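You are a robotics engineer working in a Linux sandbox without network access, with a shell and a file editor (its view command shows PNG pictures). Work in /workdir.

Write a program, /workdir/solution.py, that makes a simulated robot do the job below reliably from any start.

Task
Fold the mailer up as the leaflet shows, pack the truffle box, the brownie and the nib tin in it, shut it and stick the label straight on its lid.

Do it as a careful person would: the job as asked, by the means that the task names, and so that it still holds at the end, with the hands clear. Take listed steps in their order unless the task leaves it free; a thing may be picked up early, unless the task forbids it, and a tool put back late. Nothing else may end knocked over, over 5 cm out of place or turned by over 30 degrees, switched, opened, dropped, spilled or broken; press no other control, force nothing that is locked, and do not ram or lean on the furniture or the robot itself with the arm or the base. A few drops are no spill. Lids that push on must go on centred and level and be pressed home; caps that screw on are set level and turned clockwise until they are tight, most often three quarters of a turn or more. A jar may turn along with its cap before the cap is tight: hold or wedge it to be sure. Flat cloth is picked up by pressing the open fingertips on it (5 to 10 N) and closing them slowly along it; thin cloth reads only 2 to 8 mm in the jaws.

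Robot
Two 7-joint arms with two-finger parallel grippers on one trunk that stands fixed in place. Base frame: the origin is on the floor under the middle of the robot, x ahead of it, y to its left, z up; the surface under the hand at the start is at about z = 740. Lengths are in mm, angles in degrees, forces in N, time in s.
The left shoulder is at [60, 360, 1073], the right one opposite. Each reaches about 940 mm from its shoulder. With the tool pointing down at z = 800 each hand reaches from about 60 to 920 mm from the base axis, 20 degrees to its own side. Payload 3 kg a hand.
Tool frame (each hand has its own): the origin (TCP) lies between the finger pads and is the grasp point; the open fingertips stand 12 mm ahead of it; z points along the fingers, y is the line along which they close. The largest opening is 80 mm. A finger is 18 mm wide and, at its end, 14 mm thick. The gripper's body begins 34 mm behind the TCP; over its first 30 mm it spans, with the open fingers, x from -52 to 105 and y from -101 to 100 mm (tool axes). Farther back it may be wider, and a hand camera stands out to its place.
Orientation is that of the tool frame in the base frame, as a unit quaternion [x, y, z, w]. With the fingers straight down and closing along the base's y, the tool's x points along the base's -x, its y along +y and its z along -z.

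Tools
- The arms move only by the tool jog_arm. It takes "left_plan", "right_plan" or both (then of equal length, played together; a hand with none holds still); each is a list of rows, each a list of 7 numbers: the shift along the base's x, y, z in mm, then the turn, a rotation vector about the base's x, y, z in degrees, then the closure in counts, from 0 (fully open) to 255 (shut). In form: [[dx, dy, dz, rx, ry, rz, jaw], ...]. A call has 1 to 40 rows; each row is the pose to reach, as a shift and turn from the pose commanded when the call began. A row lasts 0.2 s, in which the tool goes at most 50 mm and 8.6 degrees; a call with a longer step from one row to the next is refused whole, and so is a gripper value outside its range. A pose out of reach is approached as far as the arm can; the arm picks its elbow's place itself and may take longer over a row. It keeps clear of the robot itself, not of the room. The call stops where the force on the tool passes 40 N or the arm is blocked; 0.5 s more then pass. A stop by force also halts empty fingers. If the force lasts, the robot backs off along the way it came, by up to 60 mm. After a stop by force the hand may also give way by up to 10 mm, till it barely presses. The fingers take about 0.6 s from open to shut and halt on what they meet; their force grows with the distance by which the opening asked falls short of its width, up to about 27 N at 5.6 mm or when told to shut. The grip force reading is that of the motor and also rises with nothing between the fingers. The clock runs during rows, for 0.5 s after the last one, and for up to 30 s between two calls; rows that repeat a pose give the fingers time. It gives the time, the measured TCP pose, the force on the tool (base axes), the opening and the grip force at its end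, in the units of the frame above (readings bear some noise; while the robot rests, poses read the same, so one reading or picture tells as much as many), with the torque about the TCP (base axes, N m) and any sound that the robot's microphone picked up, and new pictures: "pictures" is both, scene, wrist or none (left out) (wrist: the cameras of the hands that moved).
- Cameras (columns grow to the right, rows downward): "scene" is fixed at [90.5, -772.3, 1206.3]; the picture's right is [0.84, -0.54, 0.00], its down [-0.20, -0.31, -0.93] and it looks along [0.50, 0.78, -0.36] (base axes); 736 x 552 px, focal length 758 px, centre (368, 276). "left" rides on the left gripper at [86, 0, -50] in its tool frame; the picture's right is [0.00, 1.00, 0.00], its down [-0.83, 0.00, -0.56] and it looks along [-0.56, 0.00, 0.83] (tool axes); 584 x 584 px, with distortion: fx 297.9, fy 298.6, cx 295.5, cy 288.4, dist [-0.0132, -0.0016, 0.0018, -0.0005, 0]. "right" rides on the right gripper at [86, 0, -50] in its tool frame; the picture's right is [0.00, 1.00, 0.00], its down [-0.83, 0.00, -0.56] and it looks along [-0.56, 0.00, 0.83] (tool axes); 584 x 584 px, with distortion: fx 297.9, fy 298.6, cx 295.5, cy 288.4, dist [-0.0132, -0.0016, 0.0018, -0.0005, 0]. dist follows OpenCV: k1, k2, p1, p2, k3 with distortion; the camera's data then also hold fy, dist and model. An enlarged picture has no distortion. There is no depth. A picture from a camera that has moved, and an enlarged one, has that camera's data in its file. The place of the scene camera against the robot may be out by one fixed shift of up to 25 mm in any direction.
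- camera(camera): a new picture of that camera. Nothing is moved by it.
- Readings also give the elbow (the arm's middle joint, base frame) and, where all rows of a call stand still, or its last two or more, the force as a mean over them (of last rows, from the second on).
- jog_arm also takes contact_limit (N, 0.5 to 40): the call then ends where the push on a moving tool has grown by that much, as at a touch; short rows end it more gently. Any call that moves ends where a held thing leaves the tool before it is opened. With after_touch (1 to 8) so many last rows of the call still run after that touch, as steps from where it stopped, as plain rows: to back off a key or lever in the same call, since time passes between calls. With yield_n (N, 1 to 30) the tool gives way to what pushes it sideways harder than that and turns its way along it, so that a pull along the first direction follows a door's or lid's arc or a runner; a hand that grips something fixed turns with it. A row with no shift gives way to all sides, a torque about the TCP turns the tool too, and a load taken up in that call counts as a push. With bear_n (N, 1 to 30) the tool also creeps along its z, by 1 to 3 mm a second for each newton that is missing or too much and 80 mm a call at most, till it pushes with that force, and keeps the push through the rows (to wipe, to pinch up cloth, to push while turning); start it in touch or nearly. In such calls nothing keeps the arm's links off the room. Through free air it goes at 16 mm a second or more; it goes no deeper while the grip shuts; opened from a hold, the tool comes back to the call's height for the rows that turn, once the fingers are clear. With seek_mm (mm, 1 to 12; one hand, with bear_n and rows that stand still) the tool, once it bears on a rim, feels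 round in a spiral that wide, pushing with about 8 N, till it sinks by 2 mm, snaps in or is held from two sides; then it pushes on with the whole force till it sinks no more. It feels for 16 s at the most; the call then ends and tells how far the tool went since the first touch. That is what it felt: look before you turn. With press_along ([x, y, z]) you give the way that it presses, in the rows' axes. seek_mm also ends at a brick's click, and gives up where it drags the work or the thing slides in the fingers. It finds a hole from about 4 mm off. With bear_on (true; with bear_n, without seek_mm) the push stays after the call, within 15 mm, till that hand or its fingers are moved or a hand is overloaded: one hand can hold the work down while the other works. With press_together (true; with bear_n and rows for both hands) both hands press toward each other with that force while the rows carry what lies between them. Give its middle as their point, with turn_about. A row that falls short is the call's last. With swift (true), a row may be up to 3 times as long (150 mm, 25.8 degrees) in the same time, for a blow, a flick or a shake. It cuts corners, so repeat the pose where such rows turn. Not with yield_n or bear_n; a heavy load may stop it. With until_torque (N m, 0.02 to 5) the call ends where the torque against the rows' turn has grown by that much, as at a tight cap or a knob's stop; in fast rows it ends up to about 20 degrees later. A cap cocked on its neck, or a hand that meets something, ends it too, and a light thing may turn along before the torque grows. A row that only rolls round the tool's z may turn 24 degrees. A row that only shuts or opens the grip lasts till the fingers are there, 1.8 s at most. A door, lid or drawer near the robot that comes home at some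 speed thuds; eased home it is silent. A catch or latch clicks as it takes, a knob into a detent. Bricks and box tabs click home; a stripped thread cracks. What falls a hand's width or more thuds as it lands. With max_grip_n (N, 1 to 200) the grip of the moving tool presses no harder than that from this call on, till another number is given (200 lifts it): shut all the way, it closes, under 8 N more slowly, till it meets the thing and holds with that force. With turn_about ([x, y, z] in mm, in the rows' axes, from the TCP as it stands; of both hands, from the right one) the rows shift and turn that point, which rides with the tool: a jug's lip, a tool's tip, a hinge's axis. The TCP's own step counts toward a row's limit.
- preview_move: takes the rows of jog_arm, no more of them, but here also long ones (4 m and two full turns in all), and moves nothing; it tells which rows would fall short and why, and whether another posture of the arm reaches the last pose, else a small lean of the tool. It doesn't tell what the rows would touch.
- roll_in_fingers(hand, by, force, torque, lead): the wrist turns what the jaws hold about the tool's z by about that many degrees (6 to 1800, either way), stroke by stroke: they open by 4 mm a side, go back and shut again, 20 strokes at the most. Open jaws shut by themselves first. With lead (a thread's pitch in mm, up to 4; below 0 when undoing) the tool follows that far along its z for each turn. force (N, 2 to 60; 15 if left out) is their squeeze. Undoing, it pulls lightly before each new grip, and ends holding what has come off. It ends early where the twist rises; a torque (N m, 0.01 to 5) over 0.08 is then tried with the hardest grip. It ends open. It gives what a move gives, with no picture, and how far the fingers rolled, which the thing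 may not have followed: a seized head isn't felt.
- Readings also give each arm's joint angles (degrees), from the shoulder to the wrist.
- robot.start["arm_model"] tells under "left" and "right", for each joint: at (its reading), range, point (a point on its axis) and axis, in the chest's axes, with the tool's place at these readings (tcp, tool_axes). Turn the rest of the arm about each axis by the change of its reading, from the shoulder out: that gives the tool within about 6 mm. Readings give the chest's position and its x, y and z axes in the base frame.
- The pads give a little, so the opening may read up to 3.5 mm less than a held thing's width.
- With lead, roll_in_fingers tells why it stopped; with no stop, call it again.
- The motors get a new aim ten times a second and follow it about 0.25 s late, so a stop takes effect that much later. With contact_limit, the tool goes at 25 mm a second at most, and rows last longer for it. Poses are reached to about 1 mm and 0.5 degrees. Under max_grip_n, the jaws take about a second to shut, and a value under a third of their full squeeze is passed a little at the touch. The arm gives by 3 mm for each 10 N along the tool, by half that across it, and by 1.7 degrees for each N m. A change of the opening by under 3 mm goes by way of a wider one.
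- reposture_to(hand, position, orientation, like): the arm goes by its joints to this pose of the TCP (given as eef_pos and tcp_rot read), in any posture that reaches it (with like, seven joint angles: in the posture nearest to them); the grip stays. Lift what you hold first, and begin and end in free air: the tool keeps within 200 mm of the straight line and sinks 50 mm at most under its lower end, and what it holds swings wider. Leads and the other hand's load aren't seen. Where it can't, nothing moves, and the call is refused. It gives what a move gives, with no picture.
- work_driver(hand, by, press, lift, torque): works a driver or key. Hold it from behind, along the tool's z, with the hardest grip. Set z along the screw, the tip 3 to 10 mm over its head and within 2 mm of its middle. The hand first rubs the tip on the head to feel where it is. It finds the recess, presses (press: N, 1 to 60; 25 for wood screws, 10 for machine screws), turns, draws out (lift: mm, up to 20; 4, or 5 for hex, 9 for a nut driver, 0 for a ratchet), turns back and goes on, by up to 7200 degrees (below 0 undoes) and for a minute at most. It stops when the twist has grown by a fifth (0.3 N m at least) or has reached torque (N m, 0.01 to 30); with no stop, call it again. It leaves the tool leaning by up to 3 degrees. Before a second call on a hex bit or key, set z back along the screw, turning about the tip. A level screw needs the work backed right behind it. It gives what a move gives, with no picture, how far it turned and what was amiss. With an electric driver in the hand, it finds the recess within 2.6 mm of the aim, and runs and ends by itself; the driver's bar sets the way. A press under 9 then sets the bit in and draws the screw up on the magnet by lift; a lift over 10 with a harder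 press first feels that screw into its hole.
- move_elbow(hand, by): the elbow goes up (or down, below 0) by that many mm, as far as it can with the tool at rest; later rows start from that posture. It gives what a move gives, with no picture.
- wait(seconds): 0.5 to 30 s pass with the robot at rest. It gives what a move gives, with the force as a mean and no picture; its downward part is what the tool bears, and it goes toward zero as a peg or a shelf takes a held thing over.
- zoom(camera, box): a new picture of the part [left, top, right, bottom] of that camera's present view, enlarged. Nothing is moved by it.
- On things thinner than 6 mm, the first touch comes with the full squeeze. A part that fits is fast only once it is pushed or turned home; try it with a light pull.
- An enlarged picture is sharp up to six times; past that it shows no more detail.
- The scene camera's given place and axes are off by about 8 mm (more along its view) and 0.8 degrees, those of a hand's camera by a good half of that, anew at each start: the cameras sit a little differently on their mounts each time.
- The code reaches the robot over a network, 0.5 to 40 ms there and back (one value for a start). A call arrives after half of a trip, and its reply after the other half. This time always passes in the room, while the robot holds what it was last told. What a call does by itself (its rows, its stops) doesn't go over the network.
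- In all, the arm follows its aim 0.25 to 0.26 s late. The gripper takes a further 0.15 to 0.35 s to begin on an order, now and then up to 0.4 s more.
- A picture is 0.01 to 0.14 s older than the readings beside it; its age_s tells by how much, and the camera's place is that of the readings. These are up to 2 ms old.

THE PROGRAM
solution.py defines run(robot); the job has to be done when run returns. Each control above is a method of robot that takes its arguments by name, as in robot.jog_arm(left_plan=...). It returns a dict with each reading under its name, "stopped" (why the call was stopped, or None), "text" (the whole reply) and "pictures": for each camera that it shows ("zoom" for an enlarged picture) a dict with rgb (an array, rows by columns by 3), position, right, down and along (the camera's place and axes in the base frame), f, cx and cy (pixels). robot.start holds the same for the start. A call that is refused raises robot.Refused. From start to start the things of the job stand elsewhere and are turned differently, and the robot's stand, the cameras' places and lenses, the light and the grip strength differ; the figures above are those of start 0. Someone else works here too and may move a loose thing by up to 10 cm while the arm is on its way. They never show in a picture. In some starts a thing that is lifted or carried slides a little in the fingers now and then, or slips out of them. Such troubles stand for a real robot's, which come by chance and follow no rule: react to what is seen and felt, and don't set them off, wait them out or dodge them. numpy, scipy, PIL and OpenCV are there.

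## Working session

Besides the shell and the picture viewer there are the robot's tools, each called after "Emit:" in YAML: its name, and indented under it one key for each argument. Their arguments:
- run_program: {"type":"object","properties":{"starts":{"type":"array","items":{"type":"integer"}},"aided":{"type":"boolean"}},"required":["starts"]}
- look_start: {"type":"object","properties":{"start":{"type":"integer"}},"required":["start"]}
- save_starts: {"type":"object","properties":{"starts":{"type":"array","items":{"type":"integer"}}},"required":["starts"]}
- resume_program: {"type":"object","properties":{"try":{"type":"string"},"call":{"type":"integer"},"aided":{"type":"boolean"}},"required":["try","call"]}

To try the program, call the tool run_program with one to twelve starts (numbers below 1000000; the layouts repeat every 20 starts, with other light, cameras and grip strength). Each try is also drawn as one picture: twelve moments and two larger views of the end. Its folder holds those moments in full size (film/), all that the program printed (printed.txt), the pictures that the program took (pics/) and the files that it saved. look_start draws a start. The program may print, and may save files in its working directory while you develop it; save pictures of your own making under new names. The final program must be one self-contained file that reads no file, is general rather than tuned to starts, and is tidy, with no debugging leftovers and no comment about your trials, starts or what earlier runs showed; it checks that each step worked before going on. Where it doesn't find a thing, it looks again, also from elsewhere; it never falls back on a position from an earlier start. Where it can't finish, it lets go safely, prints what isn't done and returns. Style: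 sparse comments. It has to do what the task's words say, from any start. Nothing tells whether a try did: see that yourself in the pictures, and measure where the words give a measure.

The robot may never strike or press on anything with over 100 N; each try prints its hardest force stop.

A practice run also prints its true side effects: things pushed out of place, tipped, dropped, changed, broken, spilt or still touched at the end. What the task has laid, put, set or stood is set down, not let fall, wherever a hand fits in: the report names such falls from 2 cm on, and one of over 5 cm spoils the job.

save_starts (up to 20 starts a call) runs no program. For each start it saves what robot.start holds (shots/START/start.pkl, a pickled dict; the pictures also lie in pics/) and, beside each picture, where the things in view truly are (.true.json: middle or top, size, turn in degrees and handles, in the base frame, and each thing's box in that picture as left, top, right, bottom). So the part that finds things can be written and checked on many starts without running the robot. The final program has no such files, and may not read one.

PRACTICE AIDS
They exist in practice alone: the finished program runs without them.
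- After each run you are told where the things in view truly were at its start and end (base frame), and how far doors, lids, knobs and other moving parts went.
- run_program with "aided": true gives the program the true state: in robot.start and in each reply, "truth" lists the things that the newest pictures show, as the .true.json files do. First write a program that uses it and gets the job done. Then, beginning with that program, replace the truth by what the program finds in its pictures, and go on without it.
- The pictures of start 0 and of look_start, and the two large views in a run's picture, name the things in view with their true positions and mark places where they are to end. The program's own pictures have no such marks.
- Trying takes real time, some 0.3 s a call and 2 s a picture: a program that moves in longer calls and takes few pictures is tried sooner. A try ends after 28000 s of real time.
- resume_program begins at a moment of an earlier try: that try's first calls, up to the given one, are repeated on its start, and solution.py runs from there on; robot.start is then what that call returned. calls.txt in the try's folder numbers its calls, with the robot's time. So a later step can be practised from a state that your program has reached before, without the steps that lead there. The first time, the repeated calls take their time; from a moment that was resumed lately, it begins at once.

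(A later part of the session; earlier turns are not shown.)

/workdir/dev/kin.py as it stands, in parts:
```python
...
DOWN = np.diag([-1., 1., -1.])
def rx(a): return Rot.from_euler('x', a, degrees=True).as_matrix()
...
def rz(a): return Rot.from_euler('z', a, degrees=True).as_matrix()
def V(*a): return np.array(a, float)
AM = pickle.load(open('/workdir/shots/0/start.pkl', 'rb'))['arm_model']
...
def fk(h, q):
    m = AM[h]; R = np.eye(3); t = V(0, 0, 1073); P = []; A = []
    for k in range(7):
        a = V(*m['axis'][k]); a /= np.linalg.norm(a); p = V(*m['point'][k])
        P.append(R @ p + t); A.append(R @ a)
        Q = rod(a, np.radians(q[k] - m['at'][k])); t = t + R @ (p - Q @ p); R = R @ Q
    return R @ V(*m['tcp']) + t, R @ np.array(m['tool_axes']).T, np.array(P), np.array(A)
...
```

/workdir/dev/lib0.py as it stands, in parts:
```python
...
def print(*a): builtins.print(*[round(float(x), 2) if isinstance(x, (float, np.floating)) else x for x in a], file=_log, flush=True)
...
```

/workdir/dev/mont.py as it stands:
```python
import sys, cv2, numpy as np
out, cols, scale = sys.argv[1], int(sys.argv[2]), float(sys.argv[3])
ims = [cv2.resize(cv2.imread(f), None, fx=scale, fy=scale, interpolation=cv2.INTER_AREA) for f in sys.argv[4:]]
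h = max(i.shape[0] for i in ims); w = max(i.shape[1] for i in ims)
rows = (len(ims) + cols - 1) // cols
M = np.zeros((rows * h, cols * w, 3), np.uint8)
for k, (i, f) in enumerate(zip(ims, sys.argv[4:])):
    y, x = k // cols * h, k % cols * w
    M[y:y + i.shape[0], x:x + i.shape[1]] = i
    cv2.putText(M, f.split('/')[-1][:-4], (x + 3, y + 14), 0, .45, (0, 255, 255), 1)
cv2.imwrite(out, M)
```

Emit:
run_program:
  starts: [19,39]
  aided: true

```text
start 19: the program ran to its end; ended at 201 s after 156 calls; force stops 3, the hardest at 40 N; side effects: post box front is still touched; picture: runs/028_start19/film.png
truly, at the start (base frame, mm): mailer middle [503.0, 12.0, 741.0], turned -96.0 degrees; truffle box middle [825.0, 437.0, 770.0], turned -135.0 degrees; mailer inside top [507.0, 11.0, 743.0], turned -96.0 degrees; brownie middle [765.0, 377.0, 761.0], turned -132.0 degrees; nib tin middle [706.0, 319.0, 763.0], turned -45.0 degrees; label middle [711.0, -360.0, 815.0], turned -76.0 degrees; mailer right outer wall middle [489.0, -116.0, 741.0], turned to -0.0 degrees (shut 90.0, open 0.0); mailer right wall top middle [485.0, -150.0, 741.0], turned to 0.0 degrees (shut 90.0, open 0.0); mailer right front ear middle [405.0, -98.0, 741.0], turned to -0.0 degrees (shut 90.0, open 0.0); mailer right back ear middle [575.0, -117.0, 741.0], turned to 0.0 degrees (shut 90.0, open 0.0); mailer right inner wall middle [481.0, -183.0, 741.0], turned to 0.0 degrees (shut 90.0, open 0.0); mailer front wall middle [417.0, 21.0, 741.0], turned to 0.0 degrees (shut 90.0, open 0.0); mailer back wall middle [590.0, 2.0, 741.0], turned to -0.0 degrees (shut 90.0, open 0.0); mailer left inner wall middle [524.0, 207.0, 741.0], turned to 0.0 degrees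 (shut 90.0, open 0.0); mailer left wall top middle [521.0, 174.0, 741.0], turned to 0.0 degrees (shut 90.0, open 0.0); mailer right lid wing middle [663.0, -116.0, 741.0], turned to 0.0 degrees (shut 90.0, open 0.0)
truly, at the end (base frame, mm): mailer middle [519.0, 8.0, 742.0], turned -95.0 degrees; truffle box middle [825.0, 437.0, 770.0], turned -135.0 degrees; mailer inside top [523.0, 8.0, 743.0], turned -95.0 degrees; brownie middle [765.0, 377.0, 761.0], turned -132.0 degrees; nib tin middle [706.0, 319.0, 763.0], turned -45.0 degrees; label middle [711.0, -360.0, 815.0], turned -76.0 degrees; mailer left front ear middle [496.0, 107.0, 771.0], turned to 84.9 degrees (shut 90.0, open 0.0); mailer left outer wall middle [530.0, 137.0, 742.0], turned to 0.0 degrees (shut 90.0, open 0.0); mailer left wall top middle [533.0, 170.0, 742.0], turned to -0.2 degrees (shut 90.0, open 0.0); mailer front wall middle [463.0, 13.0, 772.0], turned to 89.8 degrees (shut 90.0, open 0.0); mailer right front ear middle [453.0, -107.0, 771.0], turned to -0.9 degrees (shut 90.0, open 0.0); mailer left inner wall middle [535.0, 203.0, 742.0], turned to 0.2 degrees (shut 90.0, open 0.0); mailer left back ear middle [604.0, 121.0, 764.0], turned to 0.0 degrees (shut 90.0, open 0.0); mailer right outer wall middle [509.0, -121.0, 742.0], turned to 0.3 degrees (shut 90.0, open 0.0); mailer right wall top middle [506.0, -154.0, 742.0], turned to 0.0 degrees (shut 90.0, open 0.0); mailer back wall middle [596.0, 2.0, 765.0], turned to 49.4 degrees (shut 90.0, open 0.0)
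truly, parts that move: mailer right outer wall turns from 90 (shut) to 0 (open) degrees: -0 at the start, -0 to 0.3 on the way, 0.3 at the end; mailer right wall top turns from 90 (shut) to 0 (open) degrees: 0 at the start, 0 to 0 on the way, 0 at the end; mailer right front ear turns from 90 (shut) to 0 (open) degrees: -0 at the start, -7.5 to -0 on the way, -0.9 at the end; mailer right back ear turns from 90 (shut) to 0 (open) degrees: 0 at the start, 0 to 0 on the way, 0 at the end; mailer right inner wall turns from 90 (shut) to 0 (open) degrees: 0 at the start, 0 to 0 on the way, -0 at the end; mailer front wall turns from 90 (shut) to 0 (open) degrees: 0 at the start, 0 to 141.5 on the way, 89.8 at the end; mailer back wall turns from 90 (shut) to 0 (open) degrees: -0 at the start, -0 to 119.4 on the way, 49.4 at the end; mailer left inner wall turns from 90 (shut) to 0 (open) degrees: 0 at the start, 0 to 0.9 on the way, 0.2 at the end

start 39: the program ran to its end; ended at 191 s after 151 calls; force stops 2, the hardest at 40 N; side effects: post box front is still touched; picture: runs/028_start39/film.png
truly, at the start (base frame, mm): mailer middle [503.0, 12.0, 741.0], turned -96.0 degrees; truffle box middle [825.0, 437.0, 770.0], turned -135.0 degrees; mailer inside top [507.0, 11.0, 743.0], turned -96.0 degrees; brownie middle [765.0, 377.0, 761.0], turned -132.0 degrees; nib tin middle [706.0, 319.0, 763.0], turned -45.0 degrees; label middle [711.0, -360.0, 815.0], turned -76.0 degrees; mailer right back ear middle [575.0, -117.0, 741.0], turned to 0.0 degrees (shut 90.0, open 0.0); mailer right wall top middle [485.0, -150.0, 741.0], turned to 0.0 degrees (shut 90.0, open 0.0); mailer right inner wall middle [481.0, -183.0, 741.0],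 turned to 0.0 degrees (shut 90.0, open 0.0); mailer right outer wall middle [489.0, -116.0, 741.0], turned to -0.0 degrees (shut 90.0, open 0.0); mailer right lid wing middle [663.0, -116.0, 741.0], turned to 0.0 degrees (shut 90.0, open 0.0); mailer right front ear middle [405.0, -98.0, 741.0], turned to -0.0 degrees (shut 90.0, open 0.0); mailer back wall middle [590.0, 2.0, 741.0], turned to -0.0 degrees (shut 90.0, open 0.0); mailer left inner wall middle [524.0, 207.0, 741.0], turned to 0.0 degrees (shut 90.0, open 0.0); mailer lid middle [674.0, -7.0, 741.0], turned to -0.0 degrees (shut 90.0, open 0.0); mailer left wall top middle [521.0, 174.0, 741.0], turned to 0.0 degrees (shut 90.0, open 0.0)
truly, at the end (base frame, mm): mailer middle [524.0, 8.0, 742.0], turned -94.0 degrees; truffle box middle [825.0, 437.0, 770.0], turned -135.0 degrees; mailer inside top [528.0, 8.0, 743.0], turned -94.0 degrees; brownie middle [765.0, 377.0, 761.0], turned -132.0 degrees; nib tin middle [706.0, 319.0, 763.0], turned -45.0 degrees; label middle [711.0, -360.0, 815.0], turned -76.0 degrees; mailer left wall top middle [536.0, 171.0, 742.0], turned to -0.3 degrees (shut 90.0, open 0.0); mailer left outer wall middle [534.0, 137.0, 742.0], turned to 0.0 degrees (shut 90.0, open 0.0); mailer front wall middle [468.0, 12.0, 772.0], turned to 89.4 degrees (shut 90.0, open 0.0); mailer left front ear middle [476.0, 132.0, 771.0], turned to -0.9 degrees (shut 90.0, open 0.0); mailer left inner wall middle [538.0, 204.0, 742.0], turned to 0.3 degrees (shut 90.0, open 0.0); mailer right front ear middle [459.0, -107.0, 771.0], turned to -0.9 degrees (shut 90.0, open 0.0); mailer left back ear middle [608.0, 122.0, 764.0], turned to 0.0 degrees (shut 90.0, open 0.0); mailer right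 outer wall middle [515.0, -120.0, 742.0], turned to 0.2 degrees (shut 90.0, open 0.0); mailer right wall top middle [513.0, -154.0, 742.0], turned to 0.0 degrees (shut 90.0, open 0.0); mailer back wall middle [601.0, 3.0, 765.0], turned to 49.5 degrees (shut 90.0, open 0.0)
truly, parts that move: mailer right back ear turns from 90 (shut) to 0 (open) degrees: 0 at the start, 0 to 0 on the way, 0 at the end; mailer right wall top turns from 90 (shut) to 0 (open) degrees: 0 at the start, 0 to 0.1 on the way, 0 at the end; mailer right inner wall turns from 90 (shut) to 0 (open) degrees: 0 at the start, 0 to 0 on the way, -0 at the end; mailer right outer wall turns from 90 (shut) to 0 (open) degrees: -0 at the start, -0 to 0.4 on the way, 0.2 at the end; mailer right lid wing turns from 90 (shut) to 0 (open) degrees: 0 at the start, 0 to 19.2 on the way, 4 at the end; mailer right front ear turns from 90 (shut) to 0 (open) degrees: -0 at the start, -6.4 to -0 on the way, -0.9 at the end; mailer back wall turns from 90 (shut) to 0 (open) degrees: -0 at the start, -0 to 120 on the way, 49.5 at the end; mailer left inner wall turns from 90 (shut) to 0 (open) degrees: 0 at the start, 0 to 0.7 on the way, 0.3 at the end
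```

```bash
cd /workdir; cat L; ls runs | tail -3
```

```text
#!/bin/bash
d=$(ls -d /workdir/runs/* | sort -V | tail -${1:-1} | head -1); echo $d; sed 's/ er=[^]]*]//g; s/ stop=None//' $d/log.txt | cut -c1-${2:-260}
027_start19
028_start19
028_start39
```

```bash
cd /workdir; ./L 2 330 | sed -n '1p;/155/,$p'; ./L 1 330 | sed -n '/walls done/,$p'; ls -la --time-style=full-iso runs/028_start19/log.txt runs/028_start39/log.txt; cat runs/028_start19/printed.txt | tail
```

```text
/workdir/runs/028_start19
[97] 155 t=136.7 | r p=[488.8  43.7 777.2] e=[-4.6  2.3  3.6] F=[-9.4 -1.4 14.2] w=38.4
     {'front wall': 141.5, 'left front ear': -7.4, 'back wall': 51.6, 'right front ear': -7.5, 'lid': 0.8} [([522.0, 8.0, 741.0], -95.0, 0)]
     {'left front ear': -0.9, 'right front ear': -0.9, 'front wall': 73.1} [([521.0, 8.0, 742.0], -95.0, 0)]
  !![102] short left [536.4 207.  875.1] [-3.2  0.1 -8.5] [ 0.1  0.1 -0.5] [ 0.2  0.1 -0.9] clock: 143.6
=== walls done 102
[105] pinch t=151.5 | r p=[458.2 -39.9 784.9] e=[0. 0. 0.] F=[-1.4  0.  11.4] w=2.7
     {'front wall': 90.4, 'right front ear': -0.9, 'left front ear': -0.9, 'back wall': 50.1} [([519.0, 7.0, 741.0], -95.0, 0)]
  !![106] stopped in row 26 (left hand): the arm was blocked; the commanded pose is now the measured one
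[107] front ear t=163.3 | l p=[493.8  81.2 792.3] e=[-0.7 -0.2 -0.4] F=[0.6 0.8 1. ] w=0.0
     {'left front ear': 164.7, 'front wall': 89.8, 'right front ear': -0.9, 'back wall': 49.7} [([519.0, 8.0, 742.0], -95.0, 0)]
  !![110] short left [640.8 137.5 772.1] [-131.5    7.3   20. ] [12.4 -1.6  0.6] [0.6 0.6 0.6] clock: 165.6
[110] behind t=165.6 | l p=[509.3 144.8 792.1] e=[0. 0. 0.] F=[0.6 0.6 0.6] w=0.0
     {'left front ear': 85.0, 'front wall': 89.8, 'right front ear': -0.9, 'back wall': 49.7} [([519.0, 8.0, 742.0], -95.0, 0)]
  !![111] short left [569.7 127.7 781.1] [-57.1  15.8   9.8] [12.1 -1.9  1.2] [ 0.3  0.7 -0.2] clock: 166.3
[111] back ear 1 t=166.3 | l p=[512.6 143.5 790.9] e=[0. 0. 0.] F=[ 0.3  0.7 -0.2] w=0.0
     {'left front ear': 84.9, 'front wall': 89.9, 'right front ear': -0.9, 'back wall': 49.6} [([519.0, 8.0, 742.0], -95.0, 0)]
  !![113] short left [582.2 212.9 806.1] [-67.  -68.6 -16.4] [11.4 -2.   1.3] [ 0.7  0.6 -0.1] clock: 167.1
     {'left front ear': 84.9, 'front wall': 89.9, 'right front ear': -0.9, 'back wall': 49.6} [([519.0, 8.0, 742.0], -95.0, 0)]
  !![115] short left [580.4 192.4 776.3] [-65.3 -47.8  14. ] [-35.4  39.2  84.1] [ 0.  -0.3  0.6] clock: 168.4
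  !![116] short left [566.1 109.3 782.3] [-51.1  35.4   7.9] [-35.2  38.2  82.7] [ 0.3  0.  -0.3] clock: 169.1
[116] back ear 2 t=169.1 | l p=[515.  144.7 790.2] e=[0. 0. 0.] F=[ 0.3  0.  -0.3] w=48.3
     {'left front ear': 84.9, 'front wall': 89.9, 'right front ear': -0.9, 'back wall': 49.6} [([519.0, 8.0, 742.0], -95.0, 0)]
  !![118] short left [568.3 191.4 792.3] [-54.2 -47.3  -3.1] [-35.1  37.1  81.3] [-0.4 -0.7  1. ] clock: 169.9
     {'left front ear': 84.9, 'front wall': 89.9, 'right front ear': -0.9, 'back wall': 49.6} [([519.0, 8.0, 742.0], -95.0, 0)]
=== ears done 119
  !![120] short left [542.8 280.  812.3] [ -28.6 -134.5  -23.3] [-34.6  36.2  80.5] [ 0.1 -0.6  1. ] clock: 170.7
  !![121] short left [542.4 276.  755.2] [ -29.1 -128.5   33.9] [-34.6  35.2  79.3] [ 0.4  0.2 -0.4] clock: 171.4
  !![122] short left [542.4 276.  752.7] [ -30.  -126.7   34.5] [-34.1  34.3  78.2] [0.2 0.6 0.4] clock: 172.1
  !![123] short left [542.4 276.  752.7] [ -30.1 -125.1   33.6] [-33.8  33.2  76.7] [0.1 0.5 1.2] clock: 172.8
  !![124] short left [542.4 276.  752.7] [ -30.9 -123.    32.8] [-33.3  32.3  75.7] [ 0.   0.  -0.6] clock: 173.6
[125] edge t=175.3 | l p=[510.6 143.  785.4] e=[0. 0. 0.] F=[-0.2 -0.5 -1.3] w=48.3
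  !![126] short left [542.8 280.  812.3] [ -33.3 -132.2  -26.4] [-32.6  30.7  72.9] [-0.6  0.3 -0.1] clock: 176.0
  !![127] short left [542.4 276.  755.2] [ -33.1 -126.3   30.4] [-31.9  29.6  71.5] [ 0.   1.2 -0.3] clock: 176.7
  !![128] short left [542.4 276.  752.7] [ -33.3 -123.9   32.3] [-31.8  28.7  70.3] [ 0.3  0.  -0.3] clock: 177.4
  !![129] short left [542.4 276.  752.7] [ -34.6 -120.1   29.8] [-31.   26.6  67.7] [ 0.2 -0.1 -0.1] clock: 178.2
  !![130] short left [542.4 276.  752.7] [ -34.9 -116.    27.7] [-29.8  25.3  65. ] [ 0.4  0.  -0.6] clock: 178.9
[131] edge t=180.6 | l p=[506.  151.6 780.3] e=[0. 0. 0.] F=[ 0.2 -0.3 -0.7] w=48.3
  !![132] short left [542.8 280.  812.3] [ -36.7 -123.2  -31.4] [-29.   23.4  62.2] [ 0.  -0.3  0.8] clock: 181.3
  !![133] short left [542.4 276.  755.2] [ -36.5 -114.4   25.4] [-28.4  21.8  59.9] [-0.9  0.4  0.1] clock: 182.1
  !![134] short left [542.4 276.  752.7] [ -36.8 -109.7   25.1] [-27.3  19.7  56.7] [-0.3  0.4 -0.1] clock: 182.8
  !![135] short left [542.4 276.  752.7] [ -36.7 -104.2   23. ] [-26.1  18.3  54.2] [-0.6 -0.1 -0.5] clock: 183.5
  !![136] short left [542.4 276.  752.7] [-36.7 -99.   21. ] [-25.   16.8  51.5] [-0.6  0.1 -0.9] clock: 184.2
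[137] edge t=186.0 | l p=[505.5 168.4 773.6] e=[0. 0. 0.] F=[0.1 0.4 0.5] w=48.3
  !![138] short left [542.8 280.  812.3] [ -37.3 -105.5  -37.4] [-23.8  15.4  48.9] [0.4 0.  0.6] clock: 186.7
  !![139] short left [542.4 276.  755.2] [-36.3 -96.9  19.6] [-23.   13.7  46.3] [ 0.8 -0.1 -0.7] clock: 187.4
  !![140] short left [542.4 276.  752.7] [-35.7 -90.2  19.9] [-21.7  12.3  43.5] [-0.6  1.  -0.7] clock: 188.3
  !![141] short left [542.4 276.  752.7] [-34.7 -85.4  17.3] [-20.7  11.3  40.7] [-0.3 -0.7 -0.5] clock: 189.0
  !![142] short left [542.4 276.  752.7] [-33.8 -79.1  15.8] [-19.4   9.8  37.9] [ 0.  -0.3 -0.2] clock: 189.7
[143] edge t=191.4 | l p=[507.7 186.8 768.7] e=[0. 0. 0.] F=[-0.3 -0.2  0.1] w=48.3
  !![144] short left [531.  145.  862.3] [-22.7  44.1 -89.7] [-18.4   8.8  35.4] [-0.2 -0.3  0.4] clock: 192.2
[144] up t=192.2 | l p=[508.3 189.1 772.6] e=[0. 0. 0.] F=[-0.2 -0.3  0.4] w=48.3
     {'front wall': 89.8, 'right front ear': -0.9, 'left front ear': 84.9, 'back wall': 49.4} [([519.0, 8.0, 742.0], -95.0, 0)]
  !![146] short left [526.7  96.2 818.3] [-19.4  89.6 -41.5] [-17.6   7.7  33.7] [-0.5 -1.4  1.2] clock: 192.9
[146] over t=192.9 | l p=[507.3 185.8 776.8] e=[0. 0. 0.] F=[-0.5 -1.4  1.2] w=48.3
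     {'front wall': 89.8, 'right front ear': -0.9, 'left front ear': 84.9, 'back wall': 49.4} [([519.0, 8.0, 742.0], -95.0, 0)]
  !![148] short left [526.1  88.7 774.3] [-18.   90.5   2.9] [-16.4   6.4  31.3] [0.3 0.2 0.5] clock: 193.9
[148] down t=193.9 | l p=[508.1 179.2 777.2] e=[0. 0. 0.] F=[0.3 0.2 0.5] w=48.3
     {'front wall': 89.9, 'right front ear': -0.9, 'left front ear': 84.9, 'back wall': 49.4} [([519.0, 8.0, 742.0], -95.0, 0)]
  !![150] short left [526.6  94.7 774.3] [-18.1  77.2   2.2] [-15.3   5.7  28.8] [ 0.1  0.6 -0.3] clock: 195.2
[150] shut 34 t=195.2 | l p=[508.5 171.9 776.5] e=[0. 0. 0.] F=[ 0.1  0.6 -0.3] w=34.1
     {'front wall': 89.9, 'left front ear': 84.9, 'right front ear': -0.9, 'back wall': 49.4} [([519.0, 8.0, 742.0], -95.0, 0)]
  !![151] short left [527.1 100.6 774.3] [-18.2  64.4   1.1] [-14.1   4.3  26. ] [ 0.7 -0.6 -0.3] clock: 196.4
[151] shut 22 t=196.4 | l p=[508.9 165.  775.4] e=[0. 0. 0.] F=[ 0.7 -0.6 -0.3] w=22.2
     {'front wall': 89.9, 'left front ear': 84.9, 'right front ear': -0.9, 'back wall': 49.4} [([519.0, 8.0, 742.0], -95.0, 0)]
  !![152] short left [527.3 102.3 774.3] [-18.8  56.8   0. ] [-12.8   3.8  23.4] [ 0.  -0.7  0.2] clock: 197.7
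[152] shut 12 t=197.7 | l p=[508.5 159.1 774.3] e=[0. 0. 0.] F=[ 0.  -0.7  0.2] w=12.1
     {'left front ear': 84.9, 'front wall': 89.9, 'right front ear': -0.9, 'back wall': 49.4} [([519.0, 8.0, 742.0], -95.0, 0)]
  !![153] short left [527.3 102.3 774.3] [-18.2  49.8  -0.8] [-11.6   2.6  20.5] [-0.4 -0.4 -0.4] clock: 198.9
[153] shut 0 t=198.9 | l p=[509.1 152.1 773.5] e=[0. 0. 0.] F=[-0.4 -0.4 -0.4] w=0.1
     {'left front ear': 84.9, 'front wall': 89.9, 'right front ear': -0.9, 'back wall': 49.4} [([519.0, 8.0, 742.0], -95.0, 0)]
[155] open t=200.7 | l p=[509.1 152.1 773.5] e=[0. 0. 0.] F=[-0.3 -0.4  0.1] w=23.7
     {'left front ear': 84.9, 'front wall': 89.8, 'right front ear': -0.9, 'back wall': 49.4} [([519.0, 8.0, 742.0], -95.0, 0)]
  !![156] short left [538.2 227.2 890. ] [ -28.3  -80.  -108.4] [-0.2 -0.7  0.1] [-1.5  0.3 -0.2] clock: 201.4
     {'left front ear': 84.9, 'front wall': 89.8, 'right front ear': -0.9, 'back wall': 49.4} [([519.0, 8.0, 742.0], -95.0, 0)]
=== walls done 97
[100] pinch t=145.4 | r p=[463.5 -41.2 784.2] e=[0. 0. 0.] F=[-0.4  1.2 13.1] w=2.6
     {'front wall': 89.8, 'right front ear': -1.0, 'left front ear': -1.0, 'back wall': 50.3} [([524.0, 8.0, 741.0], -94.0, 0)]
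  !![101] stopped in row 18 (left hand): the arm was blocked (forearm on something outside); the commanded pose is now the measured one
  !![102] stopped in row 2 (left hand): the arm was blocked; the commanded pose is now the measured one
[102] front ear t=151.2 | l p=[486.5 210.3 877. ] e=[0. 0. 0.] F=[ 0.3  0.8 -0.1] w=0.0
     {'front wall': 89.4, 'right front ear': -1.0, 'left front ear': -1.0, 'back wall': 50.1} [([524.0, 8.0, 742.0], -94.0, 0)]
  !![104] stopped in row 2 (left hand): the arm was blocked; the commanded pose is now the measured one
  !![105] stopped in row 2 (left hand): the arm was blocked (forearm on something outside); the commanded pose is now the measured one
[105] behind t=152.9 | l p=[487.4 208.5 876.8] e=[0. 0. 0.] F=[-0.2  0.   0.4] w=0.0
     {'front wall': 89.3, 'right front ear': -1.0, 'left front ear': -1.0, 'back wall': 50.0} [([524.0, 7.0, 742.0], -94.0, 0)]
  !![106] stopped in row 1 (left hand): the arm was blocked (forearm on something outside); the commanded pose is now the measured one
[106] back ear 1 t=153.6 | l p=[487.9 209.2 877.2] e=[0. 0. 0.] F=[-1.3 -0.5  0.4] w=0.0
     {'front wall': 89.4, 'right front ear': -1.0, 'left front ear': -1.0, 'back wall': 50.0} [([524.0, 8.0, 742.0], -94.0, 0)]
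  !![108] stopped in row 2 (left hand): the arm was blocked (forearm on something outside); the commanded pose is now the measured one
     {'front wall': 89.3, 'right front ear': -1.0, 'left front ear': -1.0, 'back wall': 50.0} [([524.0, 7.0, 742.0], -94.0, 0)]
  !![110] stopped in row 1 (left hand): the arm was blocked (forearm on something outside); the commanded pose is now the measured one
  !![111] short left [569.3 111.1 782.3] [-49.   86.8  59.8] [-23.3  24.3  98.5] [-0.4 -0.5  0.1] clock: 157.7
[111] back ear 2 t=157.7 | l p=[520.3 197.9 842.1] e=[0. 0. 0.] F=[-0.4 -0.5  0.1] w=48.1
     {'front wall': 89.4, 'right front ear': -0.9, 'left front ear': -0.9, 'back wall': 49.8} [([524.0, 8.0, 742.0], -94.0, 0)]
  !![113] short left [570.  193.2 792.3] [-50.6   2.3  47.1] [-23.2  22.9  95.5] [ 0.   0.7 -0.2] clock: 158.5
     {'front wall': 89.4, 'right front ear': -0.9, 'left front ear': -0.9, 'back wall': 49.8} [([524.0, 8.0, 742.0], -94.0, 0)]
=== ears done 114
  !![115] short left [543.  280.3 812.3] [-24.3 -82.4  25.2] [-22.8  21.8  92.1] [-0.1  0.3  0.2] clock: 159.2
  !![116] short left [542.8 276.3 755.2] [-24.9 -76.3  78.8] [-22.7  20.5  89.2] [0.8 0.2 1. ] clock: 160.0
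  !![117] short left [542.8 276.3 752.7] [-26.  -73.6  77.2] [-22.4  19.3  86. ] [ 0.5 -0.9  0.2] clock: 160.7
  !![118] short left [542.8 276.3 752.7] [-26.  -71.3  73.1] [-22.3  18.   82.9] [-1.   0.9  0.3] clock: 161.5
  !![119] short left [542.8 276.3 752.7] [-26.5 -69.3  69. ] [-21.3  16.8  80. ] [-0.2 -0.1  0.3] clock: 162.2
[120] edge t=163.9 | l p=[515.7 197.9 822. ] e=[0. 0. 0.] F=[ 0.1 -0.1  0. ] w=48.1
  !![121] short left [543.  280.3 812.3] [-27.4 -79.6   8.9] [-21.   16.   76.8] [-0.3  0.   0.2] clock: 164.7
  !![122] short left [542.8 276.3 755.2] [-28.  -72.7  62.8] [-20.8  14.9  73.7] [-0.2 -0.9 -0.2] clock: 165.4
  !![123] short left [542.8 276.3 752.7] [-27.5 -70.3  61.9] [-20.1  13.9  70.7] [0.1 0.5 0. ] clock: 166.1
  !![124] short left [542.8 276.3 752.7] [-28.4 -66.9  58.7] [-19.8  12.8  67.7] [ 1.  -0.2  0.2] clock: 166.8
  !![125] short left [542.8 276.3 752.7] [-28.4 -64.1  54.4] [-18.9  11.9  64.7] [ 0.   0.7 -0.6] clock: 167.6
[126] edge t=169.3 | l p=[514.5 203.2 807.6] e=[0. 0. 0.] F=[-0.3  0.  -0.6] w=48.1
  !![127] short left [543.  280.3 812.3] [-29.2 -73.5  -6.1] [-18.1  10.8  61.7] [ 0.2 -1.2 -0.9] clock: 170.0
  !![128] short left [542.8 276.3 755.2] [-28.5 -65.7  49.2] [-17.8   9.5  58.6] [-0.3  0.8 -0.7] clock: 170.8
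  !![129] short left [542.8 276.3 752.7] [-28.5 -62.4  47.9] [-16.9   8.7  55.1] [-0.8  0.   0.2] clock: 171.5
  !![130] short left [542.8 276.3 752.7] [-27.6 -57.1  40.5] [-15.5   7.2  49.3] [ 0.   0.  -0.4] clock: 172.4
  !![131] short left [542.8 276.3 752.7] [-26.4 -53.1  37.3] [-14.7   6.2  45.8] [0.5 0.3 0.2] clock: 173.2
[132] edge t=174.9 | l p=[515.6 214.7 790.3] e=[0. 0. 0.] F=[ 0.7  0.2 -0.5] w=48.1
  !![133] short left [543.  280.3 812.3] [-26.5 -61.7 -22.2] [-13.8   5.3  42.8] [ 0.  -0.3  0.3] clock: 175.6
  !![134] short left [542.8 276.3 755.2] [-25.9 -53.4  34.5] [-13.3   4.5  39.6] [-0.1  0.3 -0.3] clock: 176.3
  !![135] short left [542.8 276.3 752.7] [-23.8 -45.8  30.6] [-11.7   3.3  33.9] [-0.1  0.7  0.6] clock: 177.3
  !![136] short left [542.8 276.3 752.7] [-21.7 -38.5  24.1] [-10.    2.1  28.4] [ 0.2 -0.3  0.1] clock: 178.2
  !![137] short left [542.8 276.3 752.7] [-19.3 -29.8  18.1] [-8.2  1.1 22.8] [-0.4  0.8  0.1] clock: 179.1
[138] edge t=180.8 | l p=[522.9 236.8 771.1] e=[0. 0. 0.] F=[-0.4  0.2 -0.1] w=48.1
  !![139] short left [533.6 145.2 862.3] [-10.3  91.2 -88.4] [-7.8  0.6 21.8] [-0.1 -0.2  0.5] clock: 181.6
[139] up t=181.6 | l p=[523.3 236.4 773.9] e=[0. 0. 0.] F=[-0.1 -0.2  0.5] w=48.1
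     {'front wall': 89.4, 'right front ear': -0.9, 'left front ear': -0.9, 'back wall': 49.5} [([524.0, 8.0, 742.0], -94.0, 0)]
  !![141] short left [530.2  96.3 818.3] [ -7.9 130.8 -38.8] [-7.6 -0.1 19.9] [ 0.3  0.  -0.9] clock: 182.6
[141] over t=182.6 | l p=[522.3 227.1 779.5] e=[0. 0. 0.] F=[ 0.3  0.  -0.9] w=48.1
     {'front wall': 89.4, 'right front ear': -0.9, 'left front ear': -0.9, 'back wall': 49.5} [([524.0, 8.0, 742.0], -94.0, 0)]
  !![143] short left [529.7  88.8 774.3] [ -9.2 123.5   7.8] [-6.8 -0.9 17.7] [-0.4  0.4  0.4] clock: 183.7
[143] down t=183.7 | l p=[520.5 212.3 782.1] e=[0. 0. 0.] F=[-0.4  0.4  0.4] w=48.1
     {'front wall': 89.4, 'right front ear': -0.9, 'left front ear': -0.9, 'back wall': 49.5} [([524.0, 8.0, 742.0], -94.0, 0)]
  !![145] short left [530.1  94.8 774.3] [-10.5  98.4   4.2] [-5.9 -1.2 14.9] [-0.1 -0.1  0.5] clock: 185.0
[145] shut 34 t=185.0 | l p=[519.6 193.2 778.5] e=[0. 0. 0.] F=[-0.1 -0.1  0.5] w=33.9
     {'front wall': 89.3, 'right front ear': -0.9, 'left front ear': -0.9, 'back wall': 49.5} [([524.0, 8.0, 742.0], -94.0, 0)]
  !![146] short left [530.5 100.8 774.3] [-10.3  82.2   2.4] [-5.6 -1.4 13.2] [-0.1  0.1  0.6] clock: 186.2
[146] shut 22 t=186.2 | l p=[520.2 183.  776.7] e=[0. 0. 0.] F=[-0.1  0.1  0.6] w=22.1
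     {'front wall': 89.4, 'left front ear': -0.9, 'right front ear': -0.9, 'back wall': 49.6} [([524.0, 8.0, 742.0], -94.0, 0)]
  !![147] short left [530.6 102.5 774.3] [-10.7  72.    2.2] [-5.2 -1.8 11.6] [-0.3 -1.  -0.4] clock: 187.5
[147] shut 12 t=187.5 | l p=[519.9 174.5 776.5] e=[0. 0. 0.] F=[-0.3 -1.  -0.4] w=11.9
     {'front wall': 89.4, 'left front ear': -0.9, 'right front ear': -0.9, 'back wall': 49.5} [([524.0, 8.0, 742.0], -94.0, 0)]
  !![148] short left [530.6 102.5 774.3] [-11.4  65.8   1.2] [-5.1 -2.2 10.7] [-0.1  0.   1.3] clock: 188.7
[148] shut 0 t=188.7 | l p=[519.2 168.3 775.5] e=[0. 0. 0.] F=[-0.1  0.   1.3] w=0.0
     {'front wall': 89.4, 'left front ear': -0.9, 'right front ear': -0.9, 'back wall': 49.5} [([524.0, 8.0, 742.0], -94.0, 0)]
[150] open t=190.5 | l p=[519.2 168.3 775.5] e=[0. 0. 0.] F=[ 0.4 -0.4 -0.1] w=24.1
     {'front wall': 89.4, 'left front ear': -0.9, 'right front ear': -0.9, 'back wall': 49.5} [([524.0, 8.0, 742.0], -94.0, 0)]
  !![151] short left [539.3 227.5 890. ] [ -20.5  -64.8 -106.3] [-0.3 -0.5  0. ] [ 0.  -0.5  0. ] clock: 191.2
     {'front wall': 89.4, 'left front ear': -0.9, 'right front ear': -0.9, 'back wall': 49.5} [([524.0, 8.0, 742.0], -94.0, 0)]
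-rw-r--r-- 1 agent agent 11817 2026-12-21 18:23:20.868165013 +0000 runs/028_start19/log.txt
-rw-r--r-- 1 agent agent 11770 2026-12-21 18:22:44.540163761 +0000 runs/028_start39/log.txt
```

View /workdir/runs/028_start19/film.png

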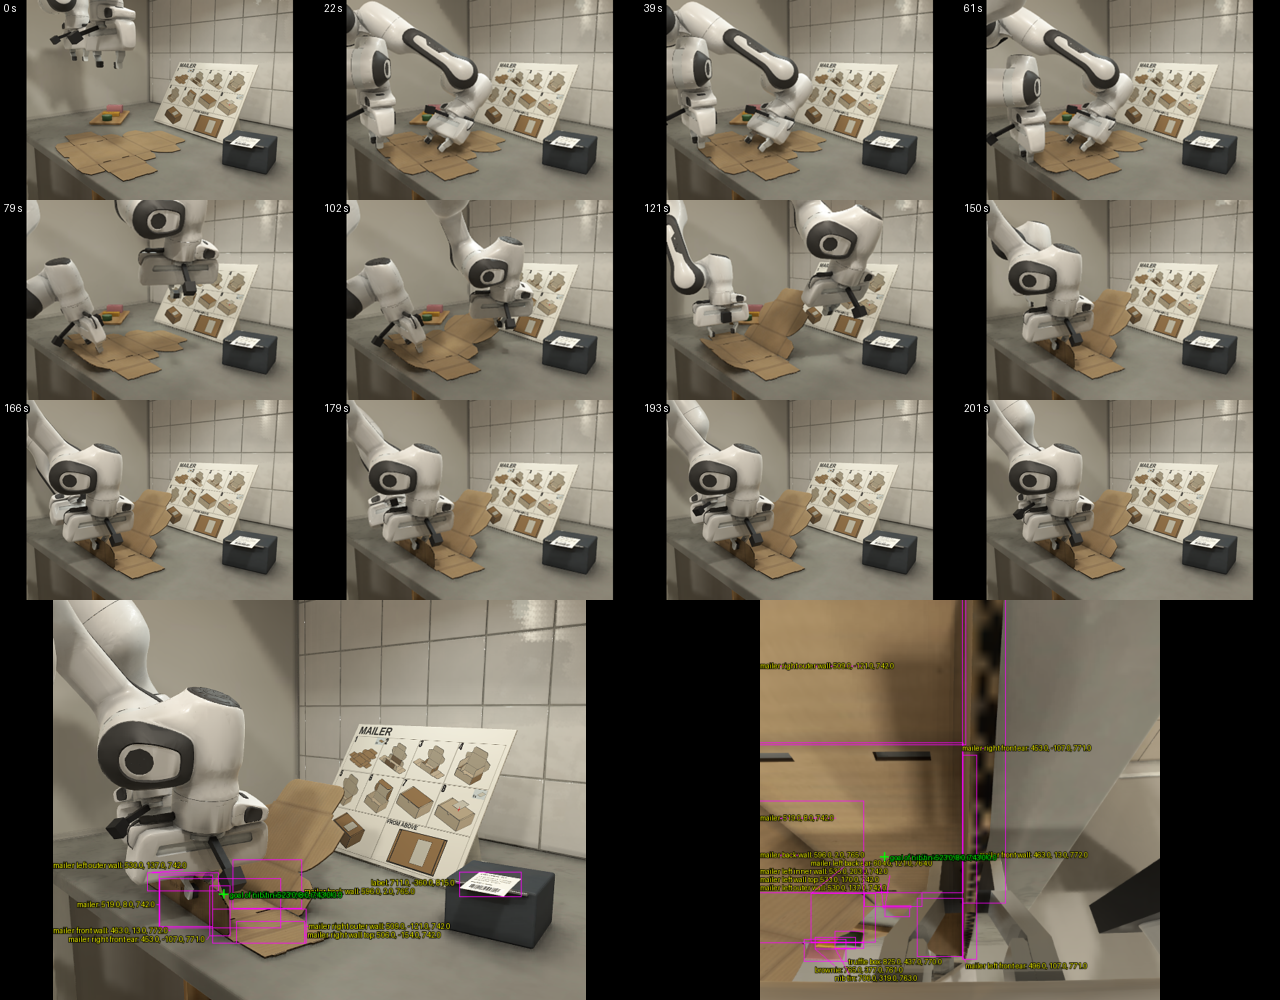

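```bash
cd /workdir; sed -n '100,112p' runs/028_start39/calls.txt | cut -c1-260; cat dev/kin.py; python3 - <<'E'
import pickle
s=pickle.load(open('shots/19/start.pkl','rb'))
for j in s['arm_model']['left']['joints'] if 'joints' in s['arm_model']['left'] else [s['arm_model']['left']]: print(j)
E
ls runs/028_start39/pics | tail -5; python3 dev/mont.py /tmp/m.png 2 0.7 runs/028_start39/film/08*.png runs/028_start39/film/11*.png
```

```text
100 145.4 s jog_arm
101 150.4 s jog_arm
102 151.2 s jog_arm
103 151.3 s camera
104 152.1 s jog_arm
105 152.9 s jog_arm
106 153.6 s jog_arm
107 153.6 s camera
108 154.4 s jog_arm
109 154.4 s camera
110 155.3 s jog_arm
111 157.7 s jog_arm
112 157.7 s camera
import numpy as np, pickle
from scipy.spatial.transform import Rotation as Rot
from scipy.optimize import least_squares
np.set_printoptions(precision=0, suppress=True, linewidth=200)
DOWN = np.diag([-1., 1., -1.])
def rx(a): return Rot.from_euler('x', a, degrees=True).as_matrix()
def ry(a): return Rot.from_euler('y', a, degrees=True).as_matrix()
def rz(a): return Rot.from_euler('z', a, degrees=True).as_matrix()
def V(*a): return np.array(a, float)
AM = pickle.load(open('/workdir/shots/0/start.pkl', 'rb'))['arm_model']
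def rod(a, t):
    K = np.array([[0, -a[2], a[1]], [a[2], 0, -a[0]], [-a[1], a[0], 0]])
    return np.eye(3) + np.sin(t) * K + (1 - np.cos(t)) * K @ K
def fk(h, q):
    m = AM[h]; R = np.eye(3); t = V(0, 0, 1073); P = []; A = []
    for k in range(7):
        a = V(*m['axis'][k]); a /= np.linalg.norm(a); p = V(*m['point'][k])
        P.append(R @ p + t); A.append(R @ a)
        Q = rod(a, np.radians(q[k] - m['at'][k])); t = t + R @ (p - Q @ p); R = R @ Q
    return R @ V(*m['tcp']) + t, R @ np.array(m['tool_axes']).T, np.array(P), np.array(A)
def ik(h, p, R, q0, it=150):
    lo, hi = np.array(AM[h]['range']).T; q = np.array(q0, float)
    for i in range(it):
        t, Q, P, A = fk(h, q)
        e = np.r_[(p - t) / 300, Rot.from_matrix(R @ Q.T).as_rotvec()]
        J = np.vstack([np.cross(A, t - P).T / 300, A.T])
        Ji = J.T @ np.linalg.inv(J @ J.T + 1e-4 * np.eye(6))
        g = 1 / np.maximum(q - lo, 1) ** 2 - 1 / np.maximum(hi - q, 1) ** 2
        g = 20 * g - 0.0015 * V(0, 0, q[2], 0, 0, 0, 0)
        d = Ji @ e + (np.eye(7) - Ji @ J) @ np.clip(g, -.1, .1)
        d *= min(1, .2 / np.abs(d).max())
        q = np.clip(q + np.degrees(d), lo + 1, hi - 1)
    return q, np.linalg.norm(e[:3]) * 300 + np.degrees(np.linalg.norm(e[3:])), min((q - lo).min(), (hi - q).min()), P
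def best(h, p, R):
    out = []
    for q7 in (-150, -45, 60):
        q0 = list(AM[h]['at']); q0[6] = q7
        out.append(ik(h, p, R, q0))
    return min(out, key=lambda o: (o[1] > 2, -o[2]))
if __name__ == '__main__':
    T = [('H2', 'left', (-20, 0, 15), DOWN), ('H2r', 'right', (-20, 0, 15), DOWN),
         ('wing under', 'right', (228, -100, 15), rx(25) @ rz(90) @ DOWN), ('wing top', 'right', (228, -100, 15), rx(42) @ rz(-90) @ DOWN),
         ('tuck', 'right', (290, 0, 12), DOWN),
         ('H3 top', 'left', (0, 160, 18), rx(-45) @ rz(90) @ DOWN), ('H3 under', 'left', (0, 160, 18), rx(-25) @ rz(-90) @ DOWN),
         ('front', 'right', (-126, 50, 12), DOWN), ('lid end', 'right', (-100, -100, 60), rx(25) @ rz(90) @ DOWN),
         ('ear', 'left', (60, 135, 30), rx(-60) @ rz(90) @ DOWN), ('ear', 'left', (-60, 135, 30), rx(-60) @ rz(90) @ DOWN), ('ear in', 'left', (0, 70, 30), rx(-60) @ rz(90) @ DOWN),
         ('side', 'left', (0, 270, 12), DOWN), ('side r', 'right', (0, -270, 12), DOWN), ('pinchf', 'right', (-56, -70, 50), rx(20) @ rz(90) @ DOWN),
         ('wingside', 'left', (40, 90, 125), rx(-80) @ rz(90) @ DOWN)]
    for n, h, p, R in T:
        for x in (390, 530):
            q, e, m, P = best(h, V(x, -30, 740) + p, R)
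            print(f'{n:11s}{h:6s}{x} q={q} err={e:.0f} margin={m:.0f} elbow={P[3]} wrist={P[5]}')
{'at': [3.56, -1.17, 2.42, 126.7, 0.06, 54.47, 5.98], 'range': [[-164.0, 164.0], [-99.0, 99.0], [-164.0, 164.0], [6.0, 174.0], [-164.0, 164.0], [-33.0, 179.0], [-209.0, 119.0]], 'point': [[60.0, 360.0, 0.0], [60.0, 360.0, 0.0], [53.6, 360.4, 315.9], [135.6, 351.8, 317.6], [494.1, 314.4, 161.6], [494.1, 314.4, 161.6], [581.6, 305.2, 54.6]], 'axis': [[0.0, 0.0, -1.0], [0.0621, 0.9981, 0.0], [0.0204, -0.0013, -0.9998], [0.1042, 0.9946, 0.0009], [-0.8094, 0.0843, 0.5812], [0.1037, 0.9946, 0.0], [0.0, 0.0, 1.0]], 'slides': [False, False, False, False, False, False, False], 'tcp': [581.6, 305.2, -45.4], 'tool_axes': [[-1.0, -0.0004, 0.0], [-0.0004, 1.0, 0.0], [0.0, 0.0, -1.0]]}
174_scene.png
176_left.json
176_left.png
176_scene.json
176_scene.png
```

View /tmp/m.png

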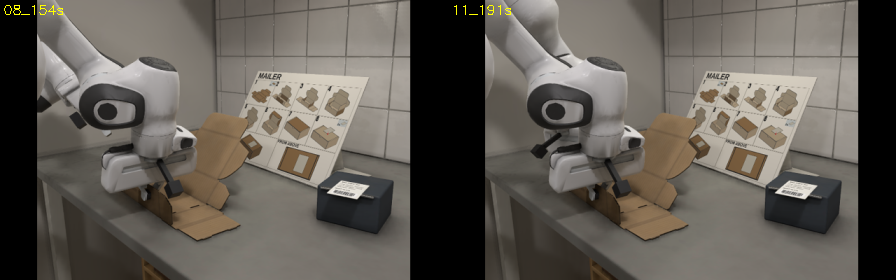

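```bash
cd /workdir/dev; ls ../runs/028_start39/pics | wc -l; cat > man.py <<'E'
from kin import *
def manifold(h, p, R, q7s=(-150, -45, 60)):
    lo, hi = np.array(AM[h]['range']).T; out = []
    for q3 in (-60, -40, -20, 0, 20, 40, 60):
      for q7 in q7s:
        q0 = np.array(AM[h]['at'], float); q0[6] = q7; q0[0] -= q3
        idx = [0, 1, 3, 4, 5, 6]
        def res(x):
            q = q0.copy(); q[2] = q3; q[idx] = x; t, Q, P, A = fk(h, q)
            return np.r_[(t - p) / 300, Rot.from_matrix(Q @ R.T).as_rotvec()]
        s = least_squares(res, q0[idx], x_scale=50)
        q = q0.copy(); q[2] = q3; q[idx] = s.x
        if s.cost < 1e-6 and (q > lo - 30).all() and (q < hi + 30).all():
            out.append((q, min((q - lo).min(), (hi - q).min()), fk(h, q)[2])); break
    return out
if __name__ == '__main__':
    for x in (400, 520):
      for n, h, p, R in [('fear', 'left', (-40, 75, 50), rx(-45) @ rz(90) @ DOWN), ('bear', 'left', (110, 140, 30), rx(-60) @ rz(90) @ DOWN), ('bearR', 'right', (110, -140, 30), rx(60) @ rz(-90) @ DOWN)]:
        print(n, x)
        for q, m, P in manifold(h, V(x, 0, 740) + p, R, (60, -45) if h == 'left' else (-45,)): print('   ', q, round(m), 'elbow', P[3], 'wrist', P[5])
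E
python3 man.py
```

```text
32
fear 400
    [100.  34. -60. 153. 119.  63.  30.] 21 elbow [  93.  140. 1312.] wrist [316. 167. 990.]
    [ 78.  22. -40. 151. 116.  50.  23.] 23 elbow [ 149.  199. 1343.] wrist [325. 164. 994.]
    [ 57.  18. -20. 151. 114.  44.  20.] 23 elbow [ 178.  233. 1350.] wrist [330. 163. 995.]
    [ 36.  17.   0. 150. 113.  39.  17.] 24 elbow [ 199.  260. 1351.] wrist [334. 162. 996.]
    [ 15.  18.  20. 149. 112.  33.  14.] 25 elbow [ 219.  288. 1349.] wrist [338. 161. 997.]
    [ -6.  23.  40. 148. 112.  26.  10.] 26 elbow [ 245.  326. 1340.] wrist [345. 160. 998.]
    [-28.  37.  60. 145. 115.  11.  -3.] 29 elbow [ 292.  402. 1299.] wrist [365. 159. 998.]
bear 400
    [ 72.  62. -60. 133. 120. 102.  29.] 37 elbow [ 219.   97. 1183.] wrist [467. 281. 940.]
    [ 51.  43. -40. 131. 105.  81.  22.] 43 elbow [ 265.  190. 1263.] wrist [478. 278. 944.]
    [ 31.  35. -20. 131.  97.  68.  20.] 43 elbow [ 286.  257. 1286.] wrist [481. 278. 945.]
    [ 11.  33.   0. 130.  91.  58.  19.] 44 elbow [ 298.  313. 1291.] wrist [482. 278. 946.]
    [ -9.  35.  20. 130.  85.  48.  19.] 44 elbow [ 308.  370. 1286.] wrist [481. 278. 945.]
    [-29.  43.  40. 131.  74.  36.  22.] 43 elbow [ 314.  440. 1263.] wrist [477. 278. 944.]
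bearR 400
    [ 72.  62. -60. 133. 120. 102.  29.] 37 elbow [ 219.  -97. 1183.] wrist [ 467. -281.  940.]
    [ 51.  43. -40. 131. 105.  81.  22.] 43 elbow [ 265. -190. 1263.] wrist [ 477. -278.  944.]
    [ 31.  35. -20. 130.  97.  68.  20.] 44 elbow [ 286. -257. 1286.] wrist [ 481. -278.  945.]
    [ 11.  33.   0. 130.  91.  58.  19.] 44 elbow [ 298. -313. 1291.] wrist [ 482. -278.  946.]
    [ -9.  35.  20. 130.  85.  48.  19.] 44 elbow [ 308. -370. 1286.] wrist [ 481. -278.  945.]
    [-29.  43.  40. 131.  74.  36.  22.] 43 elbow [ 314. -440. 1263.] wrist [ 477. -278.  944.]
fear 520
    [ 87.  48. -60. 136. 113.  74.  38.] 38 elbow [ 147.  101. 1253.] wrist [426. 172. 986.]
    [ 67.  33. -40. 135. 104.  57.  33.] 39 elbow [ 198.  175. 1304.] wrist [433. 169. 989.]
    [ 47.  27. -20. 134.  99.  47.  31.] 40 elbow [ 227.  223. 1318.] wrist [435. 168. 990.]
    [ 27.  26.   0. 134.  95.  39.  29.] 40 elbow [ 249.  264. 1322.] wrist [437. 167. 991.]
    [  7.  27.  20. 134.  91.  31.  29.] 40 elbow [ 269.  304. 1318.] wrist [437. 167. 991.]
    [-12.  33.  40. 134.  84.  21.  30.] 40 elbow [ 292.  356. 1303.] wrist [436. 167. 990.]
    [-33.  49.  60. 137.  58.   4.  44.] 37 elbow [ 320.  444. 1251.] wrist [419. 176. 981.]
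bear 520
    [ 60.  71. -60. 110. 121. 102.  39.] 28 elbow [ 278.  125. 1135.] wrist [575. 285. 933.]
    [ 44.  54. -40. 109. 104.  84.  33.] 45 elbow [ 309.  196. 1206.] wrist [582. 282. 938.]
    [ 26.  47. -20. 108.  92.  71.  31.] 52 elbow [ 326.  260. 1234.] wrist [584. 282. 939.]
    [  8.  44.   0. 108.  82.  60.  32.] 55 elbow [ 337.  319. 1242.] wrist [584. 282. 938.]
    [ -9.  46.  20. 109.  71.  49.  34.] 53 elbow [ 343.  379. 1235.] wrist [581. 283. 936.]
    [-28.  54.  40. 111.  53.  37.  41.] 45 elbow [ 344.  449. 1207.] wrist [572. 286. 931.]
    [-50.  79.  60. 115.  -5.  24.  79.] 20 elbow [ 318.  559. 1093.] wrist [544. 311. 888.]
bearR 520
    [ 60.  71. -60. 110. 122. 102.  39.] 28 elbow [ 278. -125. 1135.] wrist [ 575. -285.  933.]
    [ 44.  54. -40. 109. 104.  84.  33.] 45 elbow [ 309. -196. 1206.] wrist [ 582. -282.  938.]
    [ 26.  47. -20. 108.  92.  71.  31.] 52 elbow [ 326. -260. 1234.] wrist [ 584. -282.  939.]
    [  8.  44.   0. 108.  82.  60.  32.] 55 elbow [ 337. -319. 1242.] wrist [ 584. -282.  938.]
    [ -9.  46.  20. 109.  71.  49.  34.] 53 elbow [ 343. -379. 1235.] wrist [ 581. -283.  936.]
    [-28.  54.  40. 111.  53.  37.  41.] 45 elbow [ 344. -449. 1207.] wrist [ 572. -286.  931.]
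    [-50.  79.  60. 115.  -5.  24.  79.] 20 elbow [ 318. -559. 1093.] wrist [ 544. -311.  888.]
```

```bash
cd /workdir; for n in 2 1; do ./L $n 200 | grep -E "^lift|!!|runs|126|=== walls" | sed '/walls done/q'; done
```

```text
/workdir/runs/028_start19
  !![11] stopped in row 2 (left hand): the force on the tool passed its limit at 40 N (the readings are from after the stop); the commanded pose is now the measured one
  !![21] stopped in row 2 (left hand): the force on the tool passed its limit at 40 N (the readings are from after the stop); the commanded pose is now the measured one
  !![30] stopped in row 2 (left hand): the force on the tool passed its limit at 40 N (the readings are from after the stop); the commanded pose is now the measured one
lift False [(8, 9.2, 1.5), (17, 11.0, 3.7), (27, 9.3, 5.4), (38, 0.1, -0.4)]
lift True [(8, 9.5, 1.6), (17, 10.2, 3.7), (27, 10.6, 4.0), (38, 8.0, 3.7), (52, 8.6, 3.2)]
  !![57] short left [549.8   6.2 807.6] [-4.5  0.  -9.6] [0.1 0.3 0.1] [ 0.8 -0.5  0.2] clock: 69.9
lift True [(4, 6.6, -0.4), (9, 6.1, 0.1), (15, 6.7, 1.0), (22, 5.2, 1.3), (29, 4.0, 0.9), (35, 5.0, 1.6)]
lift True [(12, 4.1, 0.4), (20, 7.2, 1.0), (29, 5.5, 1.0), (38, 5.8, 1.6), (48, 6.2, 1.5), (58, 4.7, 2.1)]
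[85] 126 t=109.1 | l p=[488.   48.  757.1] e=[-1.1 -1.3  0.1] F=[-5.7  1.5 17.8] w=79.8 | r p=[ 490.6 -101.9  872.5] e=[ 0.9  2.  -0.5] F=[ 7.4 -0.1  2.6] w=0.4
  !![102] short left [536.4 207.  875.1] [-3.2  0.1 -8.5] [ 0.1  0.1 -0.5] [ 0.2  0.1 -0.9] clock: 143.6
=== walls done 102
/workdir/runs/028_start39
  !![13] stopped in row 2 (left hand): the force on the tool passed its limit at 40 N (the readings are from after the stop); the commanded pose is now the measured one
  !![24] stopped in row 2 (left hand): the force on the tool passed its limit at 40 N (the readings are from after the stop); the commanded pose is now the measured one
lift False [(8, 9.8, 2.4), (17, 8.5, 4.0), (27, 11.5, 4.3), (38, -0.3, 0.4)]
lift True [(8, 8.4, 1.1), (17, 8.1, 3.2), (27, 11.3, 4.2), (38, 8.6, 3.3), (52, 8.5, 2.7)]
  !![51] short left [550.5   5.8 807.6] [ -5.    2.2 -10.2] [-0.1  0.4  0. ] [0.2 0.1 0.3] clock: 61.6
lift True [(4, 6.8, 0.3), (9, 6.2, 1.4), (15, 5.7, 1.9), (22, 5.7, 1.5), (29, 4.2, 1.1), (35, 3.8, 1.4)]
lift True [(12, 4.1, 0.1), (20, 5.3, 0.1), (29, 4.5, 1.1), (38, 3.6, 1.8), (48, 4.1, 1.5), (58, 3.8, 1.3)]
[80] 126 t=101.8 | l p=[485.7  44.8 757.3] e=[-0.6 -1.4 -0.1] F=[-3.2  1.  18.7] w=80.2 | r p=[ 489.2 -103.7  871.9] e=[-0.5  0.2 -1.1] F=[6.8 1.  2.6] w=0.0
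  !![97] short left [539.4 206.4 875. ] [ -3.8   0.9 -10.1] [-0.  -0.2 -0.3] [-0.1 -0.8  0.3] clock: 137.1
=== walls done 97
```

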